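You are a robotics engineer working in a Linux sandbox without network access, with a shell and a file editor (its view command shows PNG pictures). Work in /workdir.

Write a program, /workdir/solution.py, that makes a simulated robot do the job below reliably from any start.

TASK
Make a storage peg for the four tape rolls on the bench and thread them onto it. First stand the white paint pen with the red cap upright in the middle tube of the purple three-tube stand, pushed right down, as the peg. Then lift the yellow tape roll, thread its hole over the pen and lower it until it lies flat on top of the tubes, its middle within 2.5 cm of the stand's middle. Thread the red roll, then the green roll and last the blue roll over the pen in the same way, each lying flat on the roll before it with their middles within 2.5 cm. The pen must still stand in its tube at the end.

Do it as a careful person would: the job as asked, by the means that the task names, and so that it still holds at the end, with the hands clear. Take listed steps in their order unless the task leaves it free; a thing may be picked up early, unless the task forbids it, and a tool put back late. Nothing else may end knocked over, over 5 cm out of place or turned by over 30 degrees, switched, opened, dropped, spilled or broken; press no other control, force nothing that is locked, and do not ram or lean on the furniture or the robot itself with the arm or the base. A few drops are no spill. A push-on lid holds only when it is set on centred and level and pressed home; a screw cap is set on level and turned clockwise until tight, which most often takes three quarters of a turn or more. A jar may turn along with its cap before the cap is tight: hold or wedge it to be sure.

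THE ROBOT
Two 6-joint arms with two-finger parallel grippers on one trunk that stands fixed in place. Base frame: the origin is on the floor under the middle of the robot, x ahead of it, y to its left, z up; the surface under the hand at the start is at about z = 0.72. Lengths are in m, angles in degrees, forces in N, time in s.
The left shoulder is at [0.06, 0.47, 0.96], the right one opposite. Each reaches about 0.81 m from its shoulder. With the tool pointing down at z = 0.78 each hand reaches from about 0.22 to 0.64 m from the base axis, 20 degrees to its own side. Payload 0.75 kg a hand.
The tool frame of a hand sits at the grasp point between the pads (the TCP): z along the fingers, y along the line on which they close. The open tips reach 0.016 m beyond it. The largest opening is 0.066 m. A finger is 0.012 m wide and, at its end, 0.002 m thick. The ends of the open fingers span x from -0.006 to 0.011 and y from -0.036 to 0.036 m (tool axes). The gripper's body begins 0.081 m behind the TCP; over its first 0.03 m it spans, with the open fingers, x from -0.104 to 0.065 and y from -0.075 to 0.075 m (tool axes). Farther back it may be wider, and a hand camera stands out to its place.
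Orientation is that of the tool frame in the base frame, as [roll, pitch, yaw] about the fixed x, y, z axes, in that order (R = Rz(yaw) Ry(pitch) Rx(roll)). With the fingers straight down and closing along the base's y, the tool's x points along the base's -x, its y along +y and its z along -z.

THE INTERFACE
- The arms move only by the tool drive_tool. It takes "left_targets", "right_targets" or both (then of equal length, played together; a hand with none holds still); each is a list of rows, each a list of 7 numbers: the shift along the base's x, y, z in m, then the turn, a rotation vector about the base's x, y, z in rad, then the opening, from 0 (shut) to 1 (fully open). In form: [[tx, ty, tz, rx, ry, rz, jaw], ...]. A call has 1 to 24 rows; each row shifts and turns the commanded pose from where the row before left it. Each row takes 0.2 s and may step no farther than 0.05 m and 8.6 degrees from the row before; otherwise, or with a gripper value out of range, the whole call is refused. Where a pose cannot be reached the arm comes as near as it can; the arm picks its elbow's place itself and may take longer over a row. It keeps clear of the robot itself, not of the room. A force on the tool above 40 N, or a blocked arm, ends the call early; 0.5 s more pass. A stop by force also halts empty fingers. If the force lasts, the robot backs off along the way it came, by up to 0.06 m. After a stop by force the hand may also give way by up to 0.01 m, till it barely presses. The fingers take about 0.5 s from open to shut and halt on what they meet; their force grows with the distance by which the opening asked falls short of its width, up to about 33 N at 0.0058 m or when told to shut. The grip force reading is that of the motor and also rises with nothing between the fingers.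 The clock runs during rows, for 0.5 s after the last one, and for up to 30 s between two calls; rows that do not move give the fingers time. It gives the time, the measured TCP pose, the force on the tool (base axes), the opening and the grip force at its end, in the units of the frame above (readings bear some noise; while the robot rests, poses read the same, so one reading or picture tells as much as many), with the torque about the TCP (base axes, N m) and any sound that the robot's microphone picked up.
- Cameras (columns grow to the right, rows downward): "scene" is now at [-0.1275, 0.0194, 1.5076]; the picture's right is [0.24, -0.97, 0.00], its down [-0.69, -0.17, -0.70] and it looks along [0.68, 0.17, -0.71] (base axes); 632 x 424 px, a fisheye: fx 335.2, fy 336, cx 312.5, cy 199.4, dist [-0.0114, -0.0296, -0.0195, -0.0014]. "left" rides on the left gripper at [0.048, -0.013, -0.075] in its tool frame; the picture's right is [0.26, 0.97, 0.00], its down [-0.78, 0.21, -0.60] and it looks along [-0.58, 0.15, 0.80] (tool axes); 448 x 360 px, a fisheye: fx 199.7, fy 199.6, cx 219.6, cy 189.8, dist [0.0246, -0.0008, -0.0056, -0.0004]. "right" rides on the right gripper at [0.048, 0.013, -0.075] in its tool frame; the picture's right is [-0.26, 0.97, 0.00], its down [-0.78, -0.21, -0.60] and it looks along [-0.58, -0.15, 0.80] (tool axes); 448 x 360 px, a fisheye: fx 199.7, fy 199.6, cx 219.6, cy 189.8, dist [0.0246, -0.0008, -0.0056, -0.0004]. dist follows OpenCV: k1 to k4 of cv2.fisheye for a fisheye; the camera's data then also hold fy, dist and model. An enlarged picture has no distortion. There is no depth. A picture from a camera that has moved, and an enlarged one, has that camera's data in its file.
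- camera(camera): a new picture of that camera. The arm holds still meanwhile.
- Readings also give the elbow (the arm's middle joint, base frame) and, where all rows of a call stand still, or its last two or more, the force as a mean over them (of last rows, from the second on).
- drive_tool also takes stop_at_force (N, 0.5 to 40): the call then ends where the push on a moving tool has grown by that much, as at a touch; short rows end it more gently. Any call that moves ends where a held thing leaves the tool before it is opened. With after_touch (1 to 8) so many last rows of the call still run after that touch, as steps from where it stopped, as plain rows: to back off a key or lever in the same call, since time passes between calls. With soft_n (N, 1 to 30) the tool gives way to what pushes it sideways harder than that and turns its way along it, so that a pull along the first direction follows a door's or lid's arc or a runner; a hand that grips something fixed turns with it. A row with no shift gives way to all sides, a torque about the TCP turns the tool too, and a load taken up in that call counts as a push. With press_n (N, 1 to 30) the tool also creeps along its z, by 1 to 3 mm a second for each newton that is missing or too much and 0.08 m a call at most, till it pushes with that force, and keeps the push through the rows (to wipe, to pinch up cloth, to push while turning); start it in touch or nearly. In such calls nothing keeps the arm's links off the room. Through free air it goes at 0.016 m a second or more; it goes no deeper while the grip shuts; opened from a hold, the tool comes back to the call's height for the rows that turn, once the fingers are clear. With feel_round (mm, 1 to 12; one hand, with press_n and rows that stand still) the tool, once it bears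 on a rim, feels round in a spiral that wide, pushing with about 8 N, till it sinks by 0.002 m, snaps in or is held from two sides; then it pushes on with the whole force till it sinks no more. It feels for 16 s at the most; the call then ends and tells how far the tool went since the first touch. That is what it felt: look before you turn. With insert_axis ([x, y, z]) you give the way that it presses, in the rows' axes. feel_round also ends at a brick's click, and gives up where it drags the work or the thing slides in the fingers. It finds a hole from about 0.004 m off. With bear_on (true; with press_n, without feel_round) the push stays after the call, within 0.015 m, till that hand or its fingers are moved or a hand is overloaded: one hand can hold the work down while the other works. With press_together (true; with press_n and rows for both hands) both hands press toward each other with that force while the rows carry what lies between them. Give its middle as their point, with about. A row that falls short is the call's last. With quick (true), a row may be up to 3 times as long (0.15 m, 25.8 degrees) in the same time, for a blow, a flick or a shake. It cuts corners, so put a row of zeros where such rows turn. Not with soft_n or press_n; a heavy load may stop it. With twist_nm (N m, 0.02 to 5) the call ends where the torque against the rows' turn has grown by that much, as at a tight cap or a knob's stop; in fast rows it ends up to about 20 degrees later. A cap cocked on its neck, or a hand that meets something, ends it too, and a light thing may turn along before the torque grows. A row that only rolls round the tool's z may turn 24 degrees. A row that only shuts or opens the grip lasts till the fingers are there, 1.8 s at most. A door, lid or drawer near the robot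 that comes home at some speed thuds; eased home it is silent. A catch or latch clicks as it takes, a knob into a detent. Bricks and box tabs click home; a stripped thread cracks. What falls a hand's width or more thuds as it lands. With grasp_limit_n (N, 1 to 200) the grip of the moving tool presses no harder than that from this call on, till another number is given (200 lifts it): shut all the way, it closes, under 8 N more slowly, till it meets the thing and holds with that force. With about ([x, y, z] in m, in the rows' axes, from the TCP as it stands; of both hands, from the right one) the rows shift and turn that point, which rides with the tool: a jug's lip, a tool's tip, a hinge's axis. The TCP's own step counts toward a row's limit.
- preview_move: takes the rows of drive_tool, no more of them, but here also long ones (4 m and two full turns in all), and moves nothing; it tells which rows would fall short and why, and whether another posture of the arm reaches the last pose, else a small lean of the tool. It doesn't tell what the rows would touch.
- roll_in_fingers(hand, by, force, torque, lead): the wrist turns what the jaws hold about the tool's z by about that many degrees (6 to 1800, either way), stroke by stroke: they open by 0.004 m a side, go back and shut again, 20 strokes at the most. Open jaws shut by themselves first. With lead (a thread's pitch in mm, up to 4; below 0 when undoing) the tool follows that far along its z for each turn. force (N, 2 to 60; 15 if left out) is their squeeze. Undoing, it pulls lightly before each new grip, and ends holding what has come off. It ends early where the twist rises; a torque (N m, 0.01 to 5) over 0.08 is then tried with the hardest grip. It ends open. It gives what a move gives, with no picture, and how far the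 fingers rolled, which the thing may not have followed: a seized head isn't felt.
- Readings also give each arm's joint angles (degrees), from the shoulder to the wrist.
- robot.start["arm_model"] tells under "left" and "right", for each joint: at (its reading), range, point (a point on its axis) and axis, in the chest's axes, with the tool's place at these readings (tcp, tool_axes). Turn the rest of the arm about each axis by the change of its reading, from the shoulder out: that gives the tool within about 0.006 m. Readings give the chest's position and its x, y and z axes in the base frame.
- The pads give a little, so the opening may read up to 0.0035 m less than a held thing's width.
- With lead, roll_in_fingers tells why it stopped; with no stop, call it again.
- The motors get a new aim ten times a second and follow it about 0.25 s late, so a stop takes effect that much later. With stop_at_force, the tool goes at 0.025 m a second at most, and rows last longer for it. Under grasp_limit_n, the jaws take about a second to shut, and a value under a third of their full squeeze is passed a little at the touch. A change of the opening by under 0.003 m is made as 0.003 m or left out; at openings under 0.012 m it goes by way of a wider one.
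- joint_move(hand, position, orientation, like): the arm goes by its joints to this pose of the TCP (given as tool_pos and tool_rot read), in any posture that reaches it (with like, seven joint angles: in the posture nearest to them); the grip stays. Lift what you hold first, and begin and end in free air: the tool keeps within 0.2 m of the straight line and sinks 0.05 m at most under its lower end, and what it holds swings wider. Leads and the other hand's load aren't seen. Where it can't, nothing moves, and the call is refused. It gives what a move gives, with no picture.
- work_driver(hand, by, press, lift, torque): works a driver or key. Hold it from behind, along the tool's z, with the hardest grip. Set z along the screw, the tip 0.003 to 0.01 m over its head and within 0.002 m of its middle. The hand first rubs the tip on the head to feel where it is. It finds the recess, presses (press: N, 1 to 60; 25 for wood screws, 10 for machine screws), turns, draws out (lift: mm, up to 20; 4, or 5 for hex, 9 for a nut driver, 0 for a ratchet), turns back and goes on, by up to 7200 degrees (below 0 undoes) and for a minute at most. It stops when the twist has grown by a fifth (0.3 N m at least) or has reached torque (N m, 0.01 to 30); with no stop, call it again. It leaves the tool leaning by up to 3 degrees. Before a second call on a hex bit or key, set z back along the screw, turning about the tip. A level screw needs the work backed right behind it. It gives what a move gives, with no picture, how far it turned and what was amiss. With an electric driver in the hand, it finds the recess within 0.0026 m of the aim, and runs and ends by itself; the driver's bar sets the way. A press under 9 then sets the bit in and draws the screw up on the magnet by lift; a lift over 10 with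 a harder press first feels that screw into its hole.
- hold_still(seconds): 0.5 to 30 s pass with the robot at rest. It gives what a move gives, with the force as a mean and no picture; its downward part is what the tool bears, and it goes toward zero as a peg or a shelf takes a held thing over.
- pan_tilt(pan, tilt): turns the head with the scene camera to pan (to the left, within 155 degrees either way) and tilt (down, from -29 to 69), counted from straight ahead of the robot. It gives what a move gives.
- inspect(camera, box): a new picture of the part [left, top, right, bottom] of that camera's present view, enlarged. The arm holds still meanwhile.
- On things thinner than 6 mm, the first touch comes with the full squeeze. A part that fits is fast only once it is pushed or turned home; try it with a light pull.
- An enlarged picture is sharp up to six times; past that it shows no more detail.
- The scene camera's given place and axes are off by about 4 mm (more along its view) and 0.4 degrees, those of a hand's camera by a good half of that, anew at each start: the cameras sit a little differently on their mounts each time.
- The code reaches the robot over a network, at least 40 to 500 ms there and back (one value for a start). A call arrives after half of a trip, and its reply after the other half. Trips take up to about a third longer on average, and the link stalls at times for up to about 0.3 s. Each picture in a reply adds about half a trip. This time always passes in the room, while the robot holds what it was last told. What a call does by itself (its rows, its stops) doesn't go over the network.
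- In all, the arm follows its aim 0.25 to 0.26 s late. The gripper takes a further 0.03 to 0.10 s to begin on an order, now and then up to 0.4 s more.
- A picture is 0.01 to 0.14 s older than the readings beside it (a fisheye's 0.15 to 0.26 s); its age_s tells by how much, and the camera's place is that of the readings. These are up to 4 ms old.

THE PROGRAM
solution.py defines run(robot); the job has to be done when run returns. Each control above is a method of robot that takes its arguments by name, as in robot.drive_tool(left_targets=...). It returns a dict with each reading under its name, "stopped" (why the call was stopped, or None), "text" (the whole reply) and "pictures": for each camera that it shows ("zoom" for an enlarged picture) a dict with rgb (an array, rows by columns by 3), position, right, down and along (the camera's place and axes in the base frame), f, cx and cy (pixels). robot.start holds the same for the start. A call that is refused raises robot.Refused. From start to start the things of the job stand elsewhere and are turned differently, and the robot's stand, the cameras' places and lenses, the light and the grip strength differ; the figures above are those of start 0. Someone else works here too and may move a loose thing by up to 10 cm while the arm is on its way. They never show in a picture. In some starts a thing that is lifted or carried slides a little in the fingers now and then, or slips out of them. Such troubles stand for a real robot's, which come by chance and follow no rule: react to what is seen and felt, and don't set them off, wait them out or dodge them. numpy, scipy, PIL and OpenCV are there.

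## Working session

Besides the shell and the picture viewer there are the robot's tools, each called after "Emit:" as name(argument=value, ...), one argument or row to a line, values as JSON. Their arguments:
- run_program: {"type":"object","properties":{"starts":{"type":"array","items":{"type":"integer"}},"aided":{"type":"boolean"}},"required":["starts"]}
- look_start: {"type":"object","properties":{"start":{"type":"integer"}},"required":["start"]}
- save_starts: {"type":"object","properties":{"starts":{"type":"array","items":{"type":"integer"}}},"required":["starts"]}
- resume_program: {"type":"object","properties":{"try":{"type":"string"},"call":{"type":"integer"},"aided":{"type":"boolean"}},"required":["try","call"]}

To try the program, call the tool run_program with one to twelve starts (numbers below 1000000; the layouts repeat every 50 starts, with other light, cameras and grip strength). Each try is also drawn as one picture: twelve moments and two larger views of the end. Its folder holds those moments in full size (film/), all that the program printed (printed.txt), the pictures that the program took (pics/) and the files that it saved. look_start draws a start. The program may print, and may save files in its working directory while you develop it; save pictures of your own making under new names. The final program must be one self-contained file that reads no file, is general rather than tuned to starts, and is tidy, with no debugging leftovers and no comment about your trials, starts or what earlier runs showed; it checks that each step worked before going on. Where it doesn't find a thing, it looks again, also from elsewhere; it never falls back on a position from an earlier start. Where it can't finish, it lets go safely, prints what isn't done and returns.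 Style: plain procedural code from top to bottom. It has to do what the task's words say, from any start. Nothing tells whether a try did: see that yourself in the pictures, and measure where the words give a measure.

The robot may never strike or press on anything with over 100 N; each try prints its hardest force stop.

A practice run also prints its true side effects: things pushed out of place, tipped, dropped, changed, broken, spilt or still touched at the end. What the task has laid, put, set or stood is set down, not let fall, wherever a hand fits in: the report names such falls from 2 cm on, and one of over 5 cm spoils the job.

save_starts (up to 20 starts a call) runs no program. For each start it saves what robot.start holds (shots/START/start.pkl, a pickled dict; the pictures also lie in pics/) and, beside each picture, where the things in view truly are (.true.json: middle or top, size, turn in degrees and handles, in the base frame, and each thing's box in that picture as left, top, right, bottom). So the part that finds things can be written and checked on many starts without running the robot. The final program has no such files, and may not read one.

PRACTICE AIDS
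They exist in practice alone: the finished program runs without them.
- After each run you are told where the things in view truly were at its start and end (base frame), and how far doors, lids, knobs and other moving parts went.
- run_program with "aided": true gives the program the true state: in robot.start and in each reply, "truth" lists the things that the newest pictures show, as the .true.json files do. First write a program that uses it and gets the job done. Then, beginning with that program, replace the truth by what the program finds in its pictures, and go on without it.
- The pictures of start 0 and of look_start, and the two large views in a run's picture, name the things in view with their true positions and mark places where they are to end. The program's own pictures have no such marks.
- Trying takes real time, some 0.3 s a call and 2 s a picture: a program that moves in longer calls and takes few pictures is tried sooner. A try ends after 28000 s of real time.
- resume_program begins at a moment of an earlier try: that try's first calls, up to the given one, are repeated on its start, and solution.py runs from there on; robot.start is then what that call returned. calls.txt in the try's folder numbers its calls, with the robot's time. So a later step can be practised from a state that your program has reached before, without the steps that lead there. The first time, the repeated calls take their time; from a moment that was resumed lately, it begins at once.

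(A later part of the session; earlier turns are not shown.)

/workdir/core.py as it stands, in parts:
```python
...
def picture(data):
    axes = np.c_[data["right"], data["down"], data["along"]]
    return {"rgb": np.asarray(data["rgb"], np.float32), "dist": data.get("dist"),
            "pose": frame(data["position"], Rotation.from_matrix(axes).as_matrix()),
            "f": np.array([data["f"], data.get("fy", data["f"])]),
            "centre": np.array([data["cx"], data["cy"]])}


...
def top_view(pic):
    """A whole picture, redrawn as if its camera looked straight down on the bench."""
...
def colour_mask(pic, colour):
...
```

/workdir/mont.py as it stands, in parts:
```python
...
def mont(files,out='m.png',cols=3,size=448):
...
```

```bash
cd /workdir && wc -l core.py dbg.py && cat core.py
```

```text
  663 core.py
   79 dbg.py
  742 total
"""Stand the paint pen in the stand's middle tube and thread the four tape rolls onto it.

Poses are 4 x 4 matrices in the base frame. Things are measured by fitting their outlines to
enlarged pictures. A hand is steered onto a thing by its own camera; what it holds is steered
to its place by the other hand's camera and the scene camera, both lined up on the stand.
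"""
import cv2
import numpy as np
from numpy.linalg import inv, norm
from scipy.spatial.transform import Rotation

BENCH = 0.72
UP = np.array([0.0, 0.0, 1.0])
SIDE = {"left": -1, "right": 1}
OTHER = {"left": "right", "right": "left"}
FULL_OPENING = 0.066

# Rolls in their order: outer radius, outer radius of the card core, height. Origin in the middle.
ROLLS = {"yellow": (0.045, 0.035, 0.02), "red": (0.045, 0.035, 0.02),
         "green": (0.045, 0.035, 0.02), "blue": (0.048, 0.0375, 0.012)}
# The stand has its origin under its middle and its tubes along y.
TUBE_TOP, TUBE_FLOOR, TUBE_PITCH = 0.048, 0.008, 0.05
# The pen has its origin at its foot and z toward the cap.
PEN_LENGTH, PEN_RADIUS, PEN_GRIP = 0.1355, 0.0081, 0.07
# Lowest hue, highest hue and lowest saturation of each colour.
COLOURS = {"yellow": (41, 70, 0.4), "red": (-18, 14, 0.4), "green": (85, 155, 0.25),
           "blue": (205, 243, 0.35), "purple": (246, 295, 0.33)}

reading = {}  # the newest readings of the robot
way = {}      # for each hand, the way in which each joint turned last
jaw = {}      # for each hand, the opening asked last
views = {}    # for each camera, a whole picture; a hand camera's pose is that in its tool frame
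known = {}    # for each thing, the pose at which it was seen last


# ---------------------------------------------------------------- poses

def frame(position=(0, 0, 0), axes=np.eye(3)):
    pose = np.eye(4)
    pose[:3, :3], pose[:3, 3] = axes, position
    return pose


def turn(vector):
    return Rotation.from_rotvec(vector).as_matrix()


def yawed(degrees):
    return turn(np.radians(degrees) * UP)


def unit(vector):
    return vector / max(norm(vector), 1e-12)


def carry(pose, points):
    return np.asarray(points) @ pose[:3, :3].T + pose[:3, 3]


def between(a, b):
    """The shift and the turn, both in base axes, that lead from pose a to pose b."""
    return np.r_[b[:3, 3] - a[:3, 3], Rotation.from_matrix(b[:3, :3] @ a[:3, :3].T).as_rotvec()]


def moved(pose, step):
    return frame(pose[:3, 3] + step[:3], turn(step[3:]) @ pose[:3, :3])


def raised(pose, height):
    return frame(height * UP) @ pose


def tilt_of(pose):
    return np.degrees(np.arccos(np.clip(pose[2, 2], -1, 1)))


def upright(pose):
    """The pose's axes after the smallest turn that brings its z upward."""
    return turn(unit(np.cross(pose[:3, 2], UP)) * np.radians(tilt_of(pose))) @ pose[:3, :3]


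def pointing(heading, lean):
    """Tool axes with the fingers leaning from straight down toward a heading, camera below."""
    return yawed(heading) @ turn([0, np.radians(180 - lean), 0])


# ---------------------------------------------------------------- arms

def shoulder(hand):
    return np.array([0.06, -0.47 * SIDE[hand], 0.96])


def joints(hand, pose):
    """The six joint angles for a tool pose (as for a right arm) and the arm's stretch."""
    wrist = carry(pose, [0, 0, -0.2]) - shoulder(hand)
    upper, fore, kink, stretch = np.hypot(0.0595, 0.3), 0.3, np.arctan2(0.0595, 0.3), norm(wrist)
    at_shoulder, at_elbow = np.arccos(np.clip(
        [(upper**2 + stretch**2 - fore**2) / (2 * upper * stretch),
         (upper**2 + fore**2 - stretch**2) / (2 * upper * fore)], -1, 1))
    base = np.arctan2(wrist[1], wrist[0])
    lift = np.arctan2(norm(wrist[:2]), wrist[2]) - at_shoulder - kink
    elbow = np.pi - at_elbow + kink
    rest = Rotation.from_euler("ZY", [base, lift + elbow]).as_matrix().T @ pose[:3, :3]
    wrist_angles = [np.arctan2(rest[1, 2], rest[0, 2]), np.arccos(np.clip(rest[2, 2], -1, 1)),
                    np.arctan2(rest[2, 1], -rest[2, 0])]
    return np.degrees([base, lift, elbow, *wrist_angles]), stretch


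def pose_at(hand, angles):
    upper = Rotation.from_euler("ZY", angles[:2], degrees=True)
    fore = upper * Rotation.from_euler("Y", angles[2], degrees=True)
    tool = fore * Rotation.from_euler("ZYZ", angles[3:], degrees=True)
    reach = upper.apply([0.0595, 0, 0.3]) + fore.apply(0.3 * UP) + tool.apply(0.2 * UP)
    return frame(shoulder(hand) + reach, tool.as_matrix())


def strain(hand, pose):
    """How awkward a tool pose is; from 100 on the arm cannot take it."""
    angles, stretch = joints(hand, pose)
    wrist = carry(pose, [0, 0, -0.2])
    nearness = np.array([(stretch - 0.52) / 0.078, (0.3 - stretch) / 0.12, (40 - angles[4]) / 26,
                         (angles[4] - 90) / 30, (abs(angles[3]) - 80) / 80,
                         (abs(angles[5]) - 130) / 36, (angles[1] - 55) / 12,
                         (0.2 - norm(wrist[:2])) / 0.1])
    return np.sum(np.maximum(nearness, 0) ** 2) + 100 * np.any(nearness > 1)


def tool_pose(hand):
    axes = Rotation.from_euler("xyz", reading[hand + "_tool_rot"], degrees=True).as_matrix()
    return frame(reading[hand + "_tool_pos"], axes)


def aim_for(hand, pose):
    """The command that holds the tool at a pose: friction makes each joint trail its aim."""
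    angles, stretch = joints(hand, pose)
    return pose_at(hand, angles + way[hand] * [0.1, 3.7 * stretch**2, 0.4, 0.2, 0.2, 0.1])


def drive(robot, hand, rows):
    """Play rows of shifts and turns; False if the robot stopped early."""
    for first in range(0, len(rows), 24):
        targets = [[*map(float, row), jaw[hand]] for row in rows[first:first + 24]]
        reading.update(robot.drive_tool(**{hand + "_targets": targets}))
        if reading["stopped"]:
            return False
    return True


def follow(robot, hand, path):
    """Lead the tool from where it is through a list of poses."""
    angles, aim, rows = joints(hand, tool_pose(hand))[0], aim_for(hand, tool_pose(hand)), []
    for pose in path:
        before, angles = angles, joints(hand, pose)[0]
        way[hand] = np.where(abs(angles - before) > 0.06, np.sign(angles - before), way[hand])
        step, aim = between(aim, aim_for(hand, pose)), aim_for(hand, pose)
        parts = 1 + int(max(norm(step[:3]) / 0.049, norm(step[3:]) / 0.148))
        rows += [step / parts] * parts
    return drive(robot, hand, rows)


def line(start, goal, pace):
    step = between(start, goal)
    count = 1 + int(max(norm(step[:3]) / pace, norm(step[3:]) / 0.1))
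    return [moved(start, step * (i + 1) / count) for i in range(count)]


def arc(hand, start, goal, pace):
    """A path on which the joints turn evenly while the tool's height changes evenly too."""
    a, b = joints(hand, start)[0], joints(hand, goal)[0]
    count = 1 + int(max(norm(between(start, goal)[:3]) / pace, max(abs(b - a)) / (200 * pace)))
    shares = np.arange(1, count + 1) / count
    path = [pose_at(hand, a + share * (b - a)) for share in shares]
    heights = start[2, 3] + shares * (goal[2, 3] - start[2, 3])
    return [raised(pose, height - pose[2, 3]) for pose, height in zip(path, heights)]


def move(robot, hand, goal, pace=0.02):
    return follow(robot, hand, line(tool_pose(hand), goal, pace))


def swing(robot, hand, goal, pace=0.035):
    return follow(robot, hand, arc(hand, tool_pose(hand), goal, pace))


def settle(robot, hand, goal, pace=0.008, across=0.0015, down=0.002):
    """Move in a line, and correct until the readings are within the given distances."""
    for _ in range(4):
        if not move(robot, hand, goal, pace):
            return False
        miss = between(tool_pose(hand), goal)
        if norm(miss[:2]) < across and abs(miss[2]) < down:
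            break
    return True


def set_opening(robot, hand, width):
    jaw[hand] = float(min(width / FULL_OPENING, 1))
    return drive(robot, hand, [np.zeros(6)] * 2)


def holding(hand):
    return jaw[hand] == 0 and 0.005 < reading[hand + "_gripper_width"] < 0.024


def park(robot, hand):
    """Take a hand up and to its own side, out of the way and out of the scene camera's view."""
    goal = frame([0.33, -0.48 * SIDE[hand], 0.98], pointing(15 * SIDE[hand], 10))
    if norm(between(tool_pose(hand), goal)[:3]) > 0.05:
        if tool_pose(hand)[2, 3] < BENCH + 0.17:
            move(robot, hand, raised(tool_pose(hand), BENCH + 0.2 - tool_pose(hand)[2, 3]), 0.03)
        jaw[hand] = 1.0
        swing(robot, hand, goal, 0.045)


# ---------------------------------------------------------------- pictures

def picture(data):
    axes = np.c_[data["right"], data["down"], data["along"]]
    return {"rgb": np.asarray(data["rgb"], np.float32), "dist": data.get("dist"),
            "pose": frame(data["position"], Rotation.from_matrix(axes).as_matrix()),
            "f": np.array([data["f"], data.get("fy", data["f"])]),
            "centre": np.array([data["cx"], data["cy"]])}


def project(pic, points):
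    local = carry(inv(pic["pose"]), np.atleast_2d(points))
    if pic["dist"] is None:
        return pic["centre"] + pic["f"] * local[:, :2] / np.maximum(local[:, 2:], 0.01)
    radius = norm(local[:, :2], axis=1, keepdims=True) + 1e-12
    angle = np.arctan2(radius, local[:, 2:])
    bent = angle * np.polyval([*pic["dist"][::-1], 1], angle**2)
    return pic["centre"] + pic["f"] * local[:, :2] * bent / radius


def whole_view(robot, camera):
    pic = picture(robot.camera(camera=camera)["pictures"][camera])
    mount = pic["pose"] if camera == "scene" else inv(tool_pose(camera)) @ pic["pose"]
    views[camera] = {**pic, "pose": mount}
    return pic


def close_view(robot, camera, things):
    """An enlarged picture of some things, given by name and pose; None if they are out of view."""
    view = dict(views[camera])
    if camera != "scene":
        view["pose"] = tool_pose(camera) @ view["pose"]
    points = np.vstack([carry(pose, outline) for name, pose in things.items()
                        for _, _, outline in outlines(name, pose, view)])
    pixels, margin = project(view, points), 10 if camera == "scene" else 16
    size = view["rgb"].shape[1::-1]
    low, high = np.clip([pixels.min(0) - margin, pixels.max(0) + margin], 0, size).astype(int)
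    if min(high - low) < 24:
        return None
    reply = robot.inspect(camera=camera, box=[*low.tolist(), *high.tolist()])
    return picture(reply["pictures"]["zoom"])


def top_view(pic):
    """A whole picture, redrawn as if its camera looked straight down on the bench."""
    eye, scale = pic["pose"][:3, 3], 400
    rows, columns = np.mgrid[:280, :640]
    points = np.c_[0.8 - rows.ravel() / scale, 0.8 - columns.ravel() / scale,
                   np.full(rows.size, BENCH)]
    pixels = project(pic, points).reshape(280, 640, 2).astype(np.float32)
    return {"rgb": cv2.remap(pic["rgb"], pixels, None, cv2.INTER_LINEAR), "dist": None,
            "pose": frame(eye, [[0, -1, 0], [-1, 0, 0], [0, 0, -1]]),
            "f": np.full(2, scale * (eye[2] - BENCH)), "centre": scale * (0.8 - eye[1::-1])}


def colour_mask(pic, colour):
    if colour not in pic:
        hue, saturation, value = cv2.split(cv2.cvtColor(
            cv2.GaussianBlur(pic["rgb"] / 255, (0, 0), 0.7), cv2.COLOR_RGB2HSV))
        low, high, least = COLOURS[colour]
        pic[colour] = np.float32(((hue - low) % 360 < high - low) & (saturation > least)
                                 & (saturation * value > 0.06))
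    return pic[colour]


# ---------------------------------------------------------------- outlines of the things

def circle(radius, z, y=0):
    angles = np.linspace(0, 2 * np.pi, 40, endpoint=False)
    return np.c_[radius * np.cos(angles), y + radius * np.sin(angles), np.full(40, z)]


def cylinder(eye, radius, low, high, y=0, faces=(True, True)):
    """The outline of a cylinder along z as seen from eye, with or without its two end faces."""
    half = np.arccos(min(1, radius / np.hypot(eye[0], eye[1] - y)))
    near, far = np.linspace(-half, half, 24), np.linspace(-half, half - 2 * np.pi, 24)
    lower = far if faces[0] and eye[2] < low else near
    upper = far if faces[1] and eye[2] > high else near
    angles = np.r_[lower, upper[::-1]] + np.arctan2(eye[1] - y, eye[0])
    return np.c_[radius * np.cos(angles), y + radius * np.sin(angles), np.repeat([low, high], 24)]


def plate(eye):
    """The outline of the stand's foot, a slab with rounded edges, as seen from eye."""
    ball = np.vstack([circle(np.cos(a), np.sin(a))[::4] for a in np.linspace(-1.5, 1.5, 7)])
    points = np.vstack([[x, y, z] + 0.0023 * ball for x in (-0.0324, 0.0324)
                        for y in (-0.0724, 0.0724) for z in (0.0023, 0.0053)])
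    shadow = (points - eye)[:, :2] / (points - eye)[:, 2:]
    return points[cv2.convexHull(np.float32(1000 * shadow), returnPoints=False)[:, 0]]


def outlines(name, pose, pic):
    """A thing's outlines in its own frame: colour (None: any edge), whether a hole, points."""
    eye = carry(inv(pose), pic["pose"][:3, 3])
    if name == "stand":
        places = (-TUBE_PITCH, 0, TUBE_PITCH)
        return ([("purple", False, plate(eye))]
                + [("purple", False, cylinder(eye, 0.0154, TUBE_FLOOR, TUBE_TOP, y)) for y in places]
                + [(None, True, circle(0.011, TUBE_TOP, y)) for y in places])
    if name == "pen":
        return [("red", False, cylinder(eye, 0.0086, 0.096, PEN_LENGTH, faces=(False, True))),
                ("red", False, cylinder(eye, PEN_RADIUS, 0.0775, 0.086, faces=(False, False))),
                (None, False, cylinder(eye, PEN_RADIUS, 0, 0.0775, faces=(True, False)))]
    radius, core, height = ROLLS[name]
    return [(name, False, cylinder(eye, radius, -height / 2, height / 2)),
            (name, True, circle(core, np.sign(eye[2]) * height / 2))]


def silhouette(name, pose, pic, corner, size):
    """Where the thing's colour should show in a window of the picture."""
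    image = np.zeros(size[::-1], np.float32)
    for colour, hole, outline in outlines(name, pose, pic):
        if colour:
            pixels = np.clip(project(pic, carry(pose, outline)) - corner, -5000, 5000)
            cv2.fillPoly(image, [np.int32(pixels.round())], float(not hole))
    return image


def matches(name, pose, pic, count=1):
    """The best shifts of a thing across a picture, by its colour: a list of (score, pose)."""
    colour = outlines(name, pose, pic)[0][0]
    pixels = np.vstack([project(pic, carry(pose, o)) for _, _, o in outlines(name, pose, pic)])
    depth = carry(inv(pic["pose"]), pose[:3, 3])[2]
    rim = 1 + int(0.005 * pic["f"][0] / max(depth, 0.05))
    corner = np.maximum(pixels.min(0), -200).astype(int) - rim
    size = np.maximum(np.minimum(pixels.max(0), 850).astype(int) + rim - corner, 8)
    shape = silhouette(name, pose, pic, corner, size)
    shape -= 0.6 * (cv2.dilate(shape, np.ones((2 * rim + 1,) * 2)) - shape)
    mask = np.pad(colour_mask(pic, colour), [(size[1] // 2,) * 2, (size[0] // 2,) * 2])
    scores = cv2.matchTemplate(mask, shape, cv2.TM_CCORR) / max((shape > 0).sum(), 1)
    found = []
    for _ in range(count):
        _, score, _, place = cv2.minMaxLoc(scores)
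        shift = (place - size // 2 - corner) * depth / pic["f"]
        found.append((score, frame(pic["pose"][:3, :2] @ shift) @ pose))
        cv2.circle(scores, place, 8 * rim, -1, -1)
    return found


def sample(image, pixels):
    return cv2.remap(image, np.float32(pixels), None, cv2.INTER_LINEAR,
                     borderMode=cv2.BORDER_REPLICATE)


def edges(name, pose, pic, reach):
    """Look across the outlines, reach pixels each way, for their edges in the picture.

    Gives points of the thing, the normals and pixels of their edges, and how many were sought.
    """
    size = np.array(pic["rgb"].shape[1::-1])
    shape = silhouette(name, pose, pic, 0, size)
    steps = np.arange(-reach - 3, reach + 3.1, 0.5)
    found, sought = [], 0
    for colour, hole, outline in outlines(name, pose, pic):
        if colour is None and reach > 10:
            continue
        outline = np.vstack([outline, outline[:1]])
        trace = project(pic, carry(pose, outline))
        along = np.r_[0, np.cumsum(norm(np.diff(trace, axis=0), axis=1))]
        spots = np.linspace(0, along[-1] - 1, int(np.clip(along[-1] / 5, 12, 150)), endpoint=False)
        points, ahead = (np.stack([np.interp(spots + lead, along, c) for c in outline.T], 1)
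                         for lead in (0, 1))
        pixels = project(pic, carry(pose, points))
        outward = np.sign(cv2.contourArea(np.float32(trace), True)) * (-1 if hole else 1)
        normals = (project(pic, carry(pose, ahead)) - pixels)[:, ::-1] * [outward, -outward]
        normals /= norm(normals, axis=1, keepdims=True) + 1e-12
        lines = pixels[:, None] + steps[:, None] * normals[:, None]
        colours = sample(pic["rgb"], lines)
        if colour:
            inside = sample(colour_mask(pic, colour), lines) > 0.5
            hits = inside[:, 3:-7] & inside[:, 5:-5] & ~inside[:, 6:-4] & ~inside[:, 8:-2]
            open_edge = sample(shape, (pixels + 3 * normals)[None])[0] < 0.5
        else:
            change = colours[:, 7:-3] - colours[:, 4:-6]
            contrast = norm(change, axis=2) + 2 * abs(change[..., 0] - change[..., 2])
            hits = contrast >= np.maximum(contrast.max(1, keepdims=True), 12)
            open_edge = np.ones(len(points), bool)
        nearest = np.where(hits, abs(steps[5:-5]), np.inf).argmin(1) + 5
        window = nearest[:, None] + np.arange(-4, 5)
        slope = np.take_along_axis(norm(np.diff(colours, axis=1), axis=2) ** 2, window, 1) + 1e-6
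        seen = pixels + np.average(steps[window] + 0.25, 1, slope)[:, None] * normals
        good = open_edge & hits.any(1) & np.all((seen > 2) & (seen < size - 3), axis=1)
        found.append(np.c_[points, normals, seen][good])
        sought += open_edge.sum()
    found = np.vstack(found)
    return found[:, :3], found[:, 3:5], found[:, 5:], sought


def misfits(pose, pics, found):
    return np.concatenate([np.sum((project(pic, carry(pose, points)) - seen) * normals, axis=1)
                           for pic, (points, normals, seen, _) in zip(pics, found)])


def fit(name, guess, pics, shift=0.02, tilt=0.1, yaw=0.3, reaches=(30, 20, 12, 8, 5, 3)):
    """Fit a thing's pose to pictures; shift, tilt and yaw tell how far off the guess may be.

    Gives the pose and the share of the outlines that the pictures bear out.
    """
    trust = np.array([shift] * 3 + [tilt, tilt, yaw]) ** -2.0
    pose = guess
    for reach in reaches:
        found = [edges(name, pose, pic, reach) for pic in pics]
        for sharpness in (4, 6, 8):
            errors, scale = misfits(pose, pics, found), max(0.7, reach / sharpness)
            slopes = np.stack([(misfits(moved(pose, 1e-5 * step), pics, found) - errors) / 1e-5
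                               for step in np.eye(6)], 1)
            weighted = slopes.T / (2 * scale * (1 + (errors / scale) ** 2)) ** 2
            pose = moved(pose, -np.linalg.solve(weighted @ slopes + np.diag(trust),
                                                weighted @ errors + trust * between(guess, pose)))
    return pose, np.sum(abs(misfits(pose, pics, found)) < 1.5) / max(sum(f[3] for f in found), 1)


def locate(name, guess, pic, **limits):
    """Fit a thing to one picture, in which it may show some way off the guess."""
    return max((fit(name, start, [pic], **limits) for start in (guess, matches(name, guess, pic)[0][1])),
               key=lambda result: result[1])


# ---------------------------------------------------------------- finding things

def lying(name, heading):
    """The pose of a thing that lies at the middle of the bench, turned to a heading."""
    if name == "pen":
        axes = yawed(heading) @ turn([0, -np.pi / 2, 0])
        return frame([0.4, 0, BENCH + PEN_RADIUS], axes)
    return frame([0.4, 0, BENCH + (ROLLS[name][2] / 2 if name in ROLLS else 0)], yawed(heading))


def search(robot, name, camera):
    """Look over the bench for a thing and check the likeliest places in enlarged pictures."""
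    top = top_view(whole_view(robot, camera))
    headings = {"pen": range(0, 360, 10), "stand": range(-90, 90, 10)}.get(name, [0])
    places = [m for heading in headings for m in matches(name, lying(name, heading), top, 3)]
    tried = []
    for score, guess in sorted(places, key=lambda m: -m[0]):
        if score < 0.2 or len(tried) == 4:
            break
        if any(norm(guess[:3, 3] - other[:3, 3]) < 0.04 for other in tried):
            continue
        tried.append(guess)
        pic = close_view(robot, camera, {name: guess})
        if pic is not None:
            pose, support = locate(name, guess, pic, shift=0.01, tilt=0.05)
            if support > 0.5:
                known[name] = frame(pose[:3, 3], upright(pose)) if name == "stand" else pose
                return True
    return False


def find(robot, name):
    return search(robot, name, "scene")


def lined_up(robot, camera, things):
    """A picture of the stand and some things, its camera's pose corrected by the stand."""
    pic = close_view(robot, camera, {"stand": known["stand"], **things})
    if pic is None:
        return None
    pose, support = locate("stand", known["stand"], pic, tilt=0.007 if camera == "scene" else 0.1)
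    if support < 0.25:
        return None
    pic["pose"] = known["stand"] @ inv(pose) @ pic["pose"]
    return pic


def measure(robot, name, guess, cameras):
    """The pose of a thing on or over the stand, or None if it does not show there."""
    pics = [lined_up(robot, camera, {name: guess}) for camera in cameras]
    pics = [pic for pic in pics if pic is not None]
    if not pics:
        return None
    starts = [guess] + [matches(name, guess, pic)[0][1] for pic in pics]
    pose, support = max((fit(name, start, pics, tilt=0.2) for start in starts), key=lambda r: r[1])
    return pose if support > 0.25 else None


# ---------------------------------------------------------------- grips and places

def grip_on(name, hand, lean):
    """The tool's pose in the frame of a thing that it holds."""
    sine, cosine = np.sin(np.radians(lean)), np.cos(np.radians(lean))
    if name == "pen":
        axes = np.array([[sine, 0, -cosine], [0, 1, 0], [-cosine, 0, -sine]]) * [1, -1, 1]
        tip = np.array([0.0005 - PEN_RADIUS, 0, PEN_GRIP])
        return frame(tip - axes @ [-0.006, 0, 0.016], axes)
    radius, core, height = ROLLS[name]
    axes = pointing(0, lean)
    tip = np.array([0.002, -SIDE[hand] * (radius + core - 0.005) / 2, 0.002 - height / 2])
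    return frame(tip - axes @ [0.006, 0, 0.016], axes)


def seat(name):
    """Where a thing's origin is to end."""
    if name == "pen":
        return carry(known["stand"], TUBE_FLOOR * UP)
    heights = [size[2] for size in ROLLS.values()][:list(ROLLS).index(name) + 1]
    return carry(known["stand"], (TUBE_TOP + sum(heights) - heights[-1] / 2) * UP)


def over_stand(name):
    """Where a thing's origin waits, clear of the stand and the pen, before it is lowered."""
    height = TUBE_TOP + 0.03 if name == "pen" else TUBE_FLOOR + PEN_LENGTH + 0.035
    return carry(known["stand"], height * UP)


def lie_of(name, pose, heading):
    """A lying thing's frame for a grip: a roll's x to the heading, the pen's x upward."""
    if name == "pen":
        side = unit(np.cross(pose[:3, 2], UP))
        return frame(pose[:3, 3], np.c_[np.cross(side, pose[:3, 2]), side, pose[:3, 2]])
    side = unit(np.cross(pose[:3, 2], yawed(heading)[:, 0]))
    return frame(pose[:3, 3], np.c_[np.cross(side, pose[:3, 2]), side, pose[:3, 2]])


def hover(grasp, back, height):
    return raised(grasp @ frame(-back * UP), height)


def plan(name):
    """Choose the hand, its lean, and its headings at the thing and over the stand."""
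    options = []
    for hand in SIDE:
        for lean in (35,) if name == "pen" else (40, 45, 50):
            grip = grip_on(name, hand, lean)
            picks = []
            for heading in [0] if name == "pen" else SIDE[hand] * np.arange(-40, 101, 10):
                grasp = lie_of(name, known[name], heading) @ grip
                picks.append((strain(hand, grasp) + strain(hand, hover(grasp, 0.06, 0.04)), heading))
            puts = []
            for heading in SIDE[hand] * np.arange(30, 101, 5):
                axes = yawed(heading + (180 if name == "pen" else 0))
                puts.append((sum(strain(hand, frame(place, axes) @ grip)
                                 for place in (over_stand(name), seat(name)))
                             + ((abs(heading) - 65) / 50) ** 2, axes))
            pick, put = min(picks), min(puts, key=lambda p: p[0])
            options.append((pick[0] + put[0] + (lean - 40) / 10, hand, lean, pick[1], put[1]))
    return min(options, key=lambda option: option[0])


def watch(robot, hand):
    """Bring a hand's camera to where it sees the stand past its open fingers."""
    target = carry(known["stand"], 0.075 * UP)
    options = []
    for heading in SIDE[hand] * np.arange(50, 111, 10):
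        axes = pointing(heading, 45)
        eye = target - 0.27 * axes @ unit(np.array([-0.06, -0.02 * SIDE[hand], 1]))
        goal = frame(eye - axes @ views[hand]["pose"][:3, 3], axes)
        options.append((strain(hand, goal) + ((abs(heading) - 70) / 50) ** 2, goal))
    jaw[hand] = 1.0
    return swing(robot, hand, min(options, key=lambda option: option[0])[1], 0.045)


# ---------------------------------------------------------------- the steps

def pick_up(robot, name, hand, lean, heading):
    """Close in on a lying thing by the hand's own camera and grip it."""
    grip = grip_on(name, hand, lean)
    pose = lie_of(name, known[name], heading)
    jaw[hand] = 1.0
    swing(robot, hand, hover(pose @ grip, 0.06, 0.11))
    for back, height in ((0.06, 0.03), (0.02, 0.02)):
        if not settle(robot, hand, hover(pose @ grip, back, height), 0.02, 0.005, 0.006):
            return False
        pic = close_view(robot, hand, {name: pose})
        pose, support = locate(name, pose, pic)
        if support < 0.35:
            return False
        pose = lie_of(name, pose, heading)
    set_opening(robot, hand, 0.03)
    if not (settle(robot, hand, hover(pose @ grip, 0.01, 0.012))
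            and settle(robot, hand, pose @ grip)):
        return False
    set_opening(robot, hand, 0)
    return holding(hand)


def next_height(name, height, miss):
    """The height over its seat to which a held thing may go next, given its miss sideways."""
    if name == "pen":
        mouth = TUBE_TOP - TUBE_FLOOR
        if height < mouth - 0.005:
            return -0.003
        if miss < 0.0013 and mouth + 0.001 < height < mouth + 0.012:
            return mouth - 0.014
        return mouth + (0.006 if miss < 0.006 else 0.018)
    clear = over_stand(name)[2] - seat(name)[2]
    if height > clear - 0.03 and miss > 0.006:
        return clear - 0.008
    return -0.002 if miss < 0.003 and height < 0.015 else 0.008


def lower(robot, name, hand, grip):
    """Steer a held thing down onto its seat, measuring it before each move."""
    pose = tool_pose(hand) @ inv(grip)
    for _ in range(14):
        pose = measure(robot, name, pose, (OTHER[hand], "scene"))
        if pose is None:
            return False
        grip = inv(pose) @ tool_pose(hand)
        offset = pose[:3, 3] - seat(name)
        if offset[2] < 0.002 and norm(offset[:2]) < 0.004:
            return True
        height = next_height(name, offset[2], norm(offset[:2]))
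        goal = frame(seat(name) + height * UP, upright(pose)) @ grip
        if not (settle(robot, hand, goal) if height > 0 else move(robot, hand, goal, 0.005)):
            return False
        pose = tool_pose(hand) @ inv(grip)
    return False


def let_go(robot, hand):
    """Open a little and draw the fingers out."""
    set_opening(robot, hand, reading[hand + "_gripper_width"] + 0.012)
    move(robot, hand, hover(tool_pose(hand), 0.06, 0.03), 0.008)


def put_in_place(robot, name):
    if not (find(robot, "stand") and find(robot, name)):
        return False
    _, hand, lean, heading, axes = plan(name)
    if not pick_up(robot, name, hand, lean, heading):
        return False
    grip = grip_on(name, hand, lean)
    goal = frame(over_stand(name), axes) @ grip
    lifted = raised(tool_pose(hand), goal[2, 3] - tool_pose(hand)[2, 3])
    if not (move(robot, hand, lifted, 0.015) and swing(robot, hand, goal, 0.025)):
        return False
    watch(robot, OTHER[hand])
    if not lower(robot, name, hand, grip):
        return False
    let_go(robot, hand)
    park(robot, hand)
    known[name] = measure(robot, name, frame(seat(name)), (OTHER[hand], "scene"))
    park(robot, OTHER[hand])
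    return known[name] is not None


def run(robot):
    reading.update(robot.start)
    for hand in SIDE:
        way[hand], jaw[hand] = np.zeros(6), 1.0
        whole_view(robot, hand)
        park(robot, hand)
    reading.update(robot.pan_tilt(pan=3, tilt=54))
    for name in ("pen", *ROLLS):
        if not put_in_place(robot, name):
            print("Not done:", name)
            return
    print("Done.")
```

```bash
cd /workdir && cat dbg.py && cat t7.py && cat mont.py && cat summ.py && ls runs | tail -20; nproc
```

```text
# ======== practice-only logging ========
import pickle as _pk, time as _time, traceback as _tb
np.set_printoptions(precision=1, suppress=True, linewidth=200)
_LOG=[]; _T={'truth':None,'n':0}
def _truth(name):
    T=_T['truth'] or []
    if name=='pen':
        c=[t for t in T if t['name']=='paint pen cap' and abs(t['centre'][1])<0.5]; b=[t for t in T if t['name']=='paint pen' and abs(t['centre'][1])<0.5]
        return [(t['centre'],t['tilt']) for t in b+c]
    if name=='stand': return [t['top'] for t in T if 'well' in t['name']]
    return [(t['centre'],t['tilt']) for t in T if t['name']==('masking tape' if name=='blue' else 'tape roll')]
class _R:
    def __init__(s,r): s._r=r; s.start=r.start; s.Refused=r.Refused
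    def __getattr__(s,k):
        f=getattr(s._r,k)
        def g(**kw):
            r=f(**kw); _T['n']+=1
            if r.get('truth'): _T['truth']=r['truth']
            if k=='drive_tool':
                h='left' if 'left_targets' in kw else 'right'
                print(f"   #{_T['n']} t{r['time_s']} {h[0]} n{len(kw[h+'_targets'])} p{r[h+'_tool_pos']} q{[round(x) for x in r[h+'_joint angles']]} F{r[h+'_contact_force']} w{r[h+'_gripper_width']}"+(f" STOP {r['stopped']}" if r['stopped'] else ''))
                extra=[l for l in r['text'].split('\n') if not l.startswith(('left_','right_','time_s','chest','head')) and 'joints allow' not in l]
                if extra: print('   TEXT',extra)
            return r
        return g
_picture=picture
def picture(data):
    p=_picture(data); p['id']=_T['n']; return p
def _slim(p): return {k:(np.uint8(v) if k=='rgb' else np.copy(v) if k=='pose' else v) for k,v in p.items() if k not in COLOURS}
def _ps(T): return f"{np.round(T[:3,3]*1000,1)} ax{np.round(T[:3,2]*57.3,1)}"
_locate=locate
def locate(name,guess,pic,**kw):
    r=_locate(name,guess,pic,**kw)
    print(f" #{pic.get('id')} locate {name} sup {r[1]:.2f} {_ps(r[0])} d{between(guess,r[0])*[1000,1000,1000,57.3,57.3,57.3]}")
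    _LOG.append(dict(kind='locate',name=name,guess=guess,pose=r[0],sup=r[1],pics=[_slim(pic)],kw=kw,truth=_T['truth']))
    return r
_fit=fit
def fit(name,guess,pics,**kw):
    r=_fit(name,guess,pics,**kw); _T['fits'].append((name,guess,pics,r)); return r
_T['fits']=[]
_measure=measure
def measure(robot,name,guess,cameras,*a,**kw):
    _T['fits']=[]
    r=_measure(robot,name,guess,cameras,*a,**kw)
    F=[f for f in _T['fits'] if f[0]==name]
    if F:
        f=max(F,key=lambda f:f[3][1])
        _LOG.append(dict(kind='measure',name=name,guess=guess,pose=f[3][0],sup=f[3][1],pics=[_slim(p) for p in f[2]],stand=known['stand'],truth=_T['truth']))
    s=''
    if r is not None:
        s=f"sup {f[3][1]:.2f} off {(r[:3,3]-seat(name))*1000} ax {r[:2,2]*57.3} dguess {(r[:3,3]-guess[:3,3])*1000}"
        st=_truth('stand'); tr=_truth(name)
        if st and tr:
            base=np.array(st[0])+[0,0,seat(name)[2]-seat('pen')[2]]
            if name=='pen' and len(tr)==2:
                ax=unit(np.array(tr[1][0])-tr[0][0]); s+=f" TRUE mid {(np.array(tr[0][0])-base)*1000} (mine {(carry(r,[0,0,.0615])-seat(name))*1000}) ax {ax[:2]*57.3}"
            elif name!='pen':
                t=min(tr,key=lambda t:norm(np.array(t[0])-base-(r[:3,3]-seat(name)))); s+=f" TRUE {(np.array(t[0])-base)*1000} tilt {t[1]}"
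    print(f"MEASURE {name} {s}")
    return r
def _wrap(n):
    f=globals()[n]
    def g(*a,**k):
        args=[x for x in a if isinstance(x,(str,int,float,np.integer))]
        print(f">{n} {args} call {_T['n']}")
        r=f(*a,**k)
        print(f"<{n} {r if not isinstance(r,(tuple,np.ndarray)) else [x for x in r if np.ndim(x)==0]}")
        return r
    globals()[n]=g
for _n in ('plan','pick_up','lower','let_go','put_in_place','find','watch','set_down','shift_over'):
    if _n in globals(): _wrap(_n)
_run=run
def run(robot):
    t0=_time.time()
    try: _run(_R(robot))
    finally:
        _pk.dump(_LOG,open('log.pkl','wb')); print('real',round(_time.time()-t0),'cpu',round(_time.process_time()))
import pickle,json,time,core
from core import *
np.set_printoptions(precision=1,suppress=True,linewidth=200)
t0=time.time()
for s in range(0,40,3):
    d=pickle.load(open(f'shots/{s}/start.pkl','rb'))
    top=top_view(picture(d['pictures']['scene']))
    out=[]
    for name in ('pen','stand',*ROLLS):
        headings = {"pen": range(0, 360, 10), "stand": range(-90, 90, 10)}.get(name, [0])
        places = sorted([m for heading in headings for m in matches(name, lying(name, heading), top, 3)],key=lambda m:-m[0])
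        b=places[0]; o=[m for m in places if norm(m[1][:3,3]-b[1][:3,3])>0.04][0]
        out.append(f"{name} {b[0]:.2f}/{o[0]:.2f} {b[1][0,3]:.3f},{b[1][1,3]:.3f}")
    print(s,' | '.join(out))
print(time.time()-t0)
cv2.imwrite('m.png',top['rgb'][...,::-1])
for n in ('pen','red'): print(grip_on(n,'right',35).round(3)*1000,np.linalg.det(grip_on(n,'right',35)))
import sys,cv2,numpy as np
def mont(files,out='m.png',cols=3,size=448):
    ims=[]
    for f in files:
        im=cv2.imread(f) if isinstance(f,str) else f
        s=size/max(im.shape[:2]); im=cv2.resize(im,None,fx=s,fy=s,interpolation=cv2.INTER_CUBIC if s>1 else cv2.INTER_AREA)
        if isinstance(f,str): cv2.putText(im,f.split('/')[-1][:-4],(3,14),0,0.5,(255,0,255),1)
        ims.append(im)
    H=max(i.shape[0] for i in ims); W=max(i.shape[1] for i in ims)
    ims=[cv2.copyMakeBorder(i,0,H-i.shape[0],0,W-i.shape[1],0) for i in ims]
    while len(ims)%cols: ims.append(np.zeros_like(ims[0]))
    cv2.imwrite(out,np.vstack([np.hstack(ims[i:i+cols]) for i in range(0,len(ims),cols)]))
if __name__=='__main__':
    mont(sys.argv[3:],cols=int(sys.argv[1]),size=int(sys.argv[2]))
import pickle,json,numpy as np
for s in range(40):
    d=pickle.load(open(f'shots/{s}/start.pkl','rb'))
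    T={}
    for c in ('scene','left','right'):
        for t in json.load(open(f'shots/{s}/pics/000_{c}.true.json'))['things']:
            T[(t['name'],tuple(t.get('centre',t.get('top'))))]=t
    out=[]
    for (n,c),t in sorted(T.items()):
        if n in('paint pen','paint pen cap','paint pen stand','tape roll','masking tape'):
            out.append(f"{n[-5:]} {c[0]:.3f},{c[1]:.3f},{c[2]:.3f}"+(f" y{t['yaw']:.0f}" if 'pen' in n else '')+(f" {t['size']}" if s<3 else ''))
    print(s,d['head pan, tilt'],d['left_tool_pos'],d['right_tool_pos'],'\n   ',' | '.join(out))
003_start0
004_start0
005_start1
005_start2
005_start3
005_start4
006_start1
006_start2
006_start3
006_start4
007_start1
008_start2
008_start4
2
```

View /workdir/start0/pics/000_scene.png

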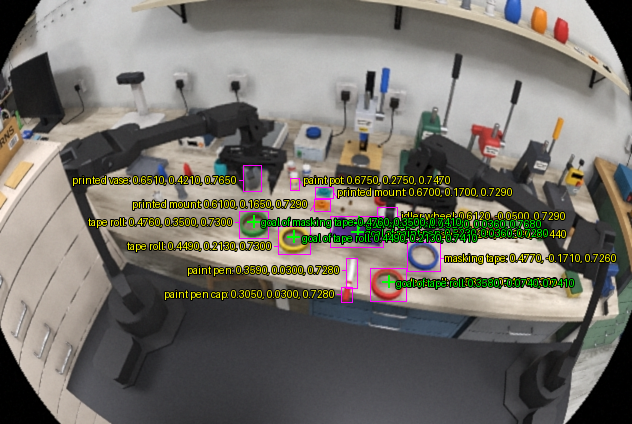

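```bash
cd /workdir && python3 t7.py
```

```text
0 pen 0.77/0.75 0.630,-0.314 | stand 0.91/0.54 0.523,0.042 | yellow 0.69/0.32 0.447,0.217 | red 0.75/0.27 0.358,-0.069 | green 0.71/0.30 0.474,0.355 | blue 0.70/0.23 0.474,-0.166
3 pen 0.81/0.80 0.576,-0.312 | stand 0.89/0.53 0.475,0.112 | yellow 0.72/0.30 0.301,0.267 | red 0.75/0.29 0.333,-0.109 | green 0.75/0.31 0.533,0.291 | blue 0.63/0.22 0.445,-0.196
6 pen 0.82/0.80 0.541,-0.366 | stand 0.92/0.54 0.405,-0.062 | yellow 0.73/0.26 0.282,0.148 | red 0.69/0.29 0.272,-0.136 | green 0.74/0.28 0.457,0.336 | blue 0.81/0.25 0.407,-0.201
9 pen 0.82/0.72 0.427,0.077 | stand 0.93/0.53 0.510,0.105 | yellow 0.77/0.30 0.420,0.286 | red 0.78/0.30 0.390,-0.030 | green 0.72/0.29 0.472,0.430 | blue 0.29/0.18 0.512,-0.154
12 pen 0.78/0.77 0.637,-0.544 | stand 0.94/0.54 0.523,0.013 | yellow 0.77/0.31 0.363,0.269 | red 0.79/0.28 0.390,-0.151 | green 0.74/0.30 0.489,0.387 | blue 0.72/0.30 0.504,-0.320
15 pen 0.82/0.78 0.583,-0.270 | stand 0.91/0.55 0.465,0.085 | yellow 0.67/0.30 0.333,0.259 | red 0.70/0.29 0.341,-0.022 | green 0.70/0.32 0.459,0.338 | blue 0.73/0.26 0.455,-0.149
18 pen 0.76/0.74 0.583,-0.307 | stand 0.93/0.53 0.490,0.065 | yellow 0.68/0.27 0.343,0.242 | red 0.63/0.27 0.341,-0.089 | green 0.69/0.29 0.494,0.402 | blue 0.67/0.20 0.455,-0.191
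21 pen 0.74/0.69 0.375,0.082 | stand 0.94/0.54 0.468,0.050 | yellow 0.71/0.28 0.328,0.272 | red 0.72/0.29 0.331,-0.072 | green 0.69/0.29 0.417,0.459 | blue 0.78/0.19 0.455,-0.161
24 pen 0.80/0.78 0.635,-0.369 | stand 0.95/0.54 0.523,0.023 | yellow 0.72/0.27 0.380,0.165 | red 0.77/0.28 0.437,-0.163 | green 0.70/0.29 0.511,0.311 | blue 0.77/0.28 0.445,-0.308
27 pen 0.79/0.79 0.578,-0.485 | stand 0.81/0.52 0.460,0.078 | yellow 0.69/0.21 0.319,0.279 | red 0.66/0.28 0.348,-0.101 | green 0.66/0.28 0.494,0.439 | blue 0.49/0.23 0.469,-0.154
30 pen 0.78/0.78 0.578,-0.270 | stand 0.92/0.53 0.440,0.068 | yellow 0.69/0.31 0.319,0.279 | red 0.72/0.30 0.304,-0.101 | green 0.67/0.32 0.393,0.414 | blue 0.73/0.23 0.415,-0.255
33 pen 0.81/0.72 0.375,0.082 | stand 0.88/0.52 0.448,0.140 | yellow 0.72/0.26 0.348,0.244 | red 0.75/0.28 0.338,-0.067 | green 0.72/0.28 0.400,0.444 | blue 0.59/0.19 0.455,-0.149
36 pen 0.79/0.75 0.586,-0.369 | stand 0.93/0.54 0.440,-0.052 | yellow 0.73/0.27 0.452,0.126 | red 0.66/0.29 0.336,-0.197 | green 0.72/0.28 0.521,0.249 | blue 0.76/0.27 0.452,-0.251
39 pen 0.79/0.79 0.642,-0.272 | stand 0.92/0.54 0.483,0.135 | yellow 0.68/0.34 0.402,0.286 | red 0.82/0.30 0.415,-0.086 | green 0.76/0.32 0.555,0.308 | blue 0.76/0.26 0.405,-0.223
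4.489785671234131
[[  574.    -0.  -819.     9.]
 [    0. -1000.     0.     0.]
 [ -819.    -0.  -574.    74.]
 [    0.     0.     0.  1000.]] 1.0
[[-819.    0.  574.   -2.]
 [   0. 1000.    0.  -38.]
 [-574.    0. -819.    9.]
 [   0.    0.    0. 1000.]] 1.0[ WARN:0@4.769] global loadsave.cpp:1063 imwrite_ Unsupported depth image for selected encoder is fallbacked to CV_8U.
```

```bash
cd /workdir && cat > t8.py <<'E'
import pickle
from core import *
from mont import mont
ims=[]
for s in (0,6,12,27):
    d=pickle.load(open(f'shots/{s}/start.pkl','rb'))
    top=top_view(picture(d['pictures']['scene']))
    a=np.uint8(top['rgb'][...,::-1])[30:250,200:600]
    m=np.uint8(np.dstack([colour_mask(top,'red')*255]*3))[30:250,200:600]
    ims+=[a,m]
mont(ims,'m.png',2,800)
E
python3 t8.py
```

```text
(no output)
```

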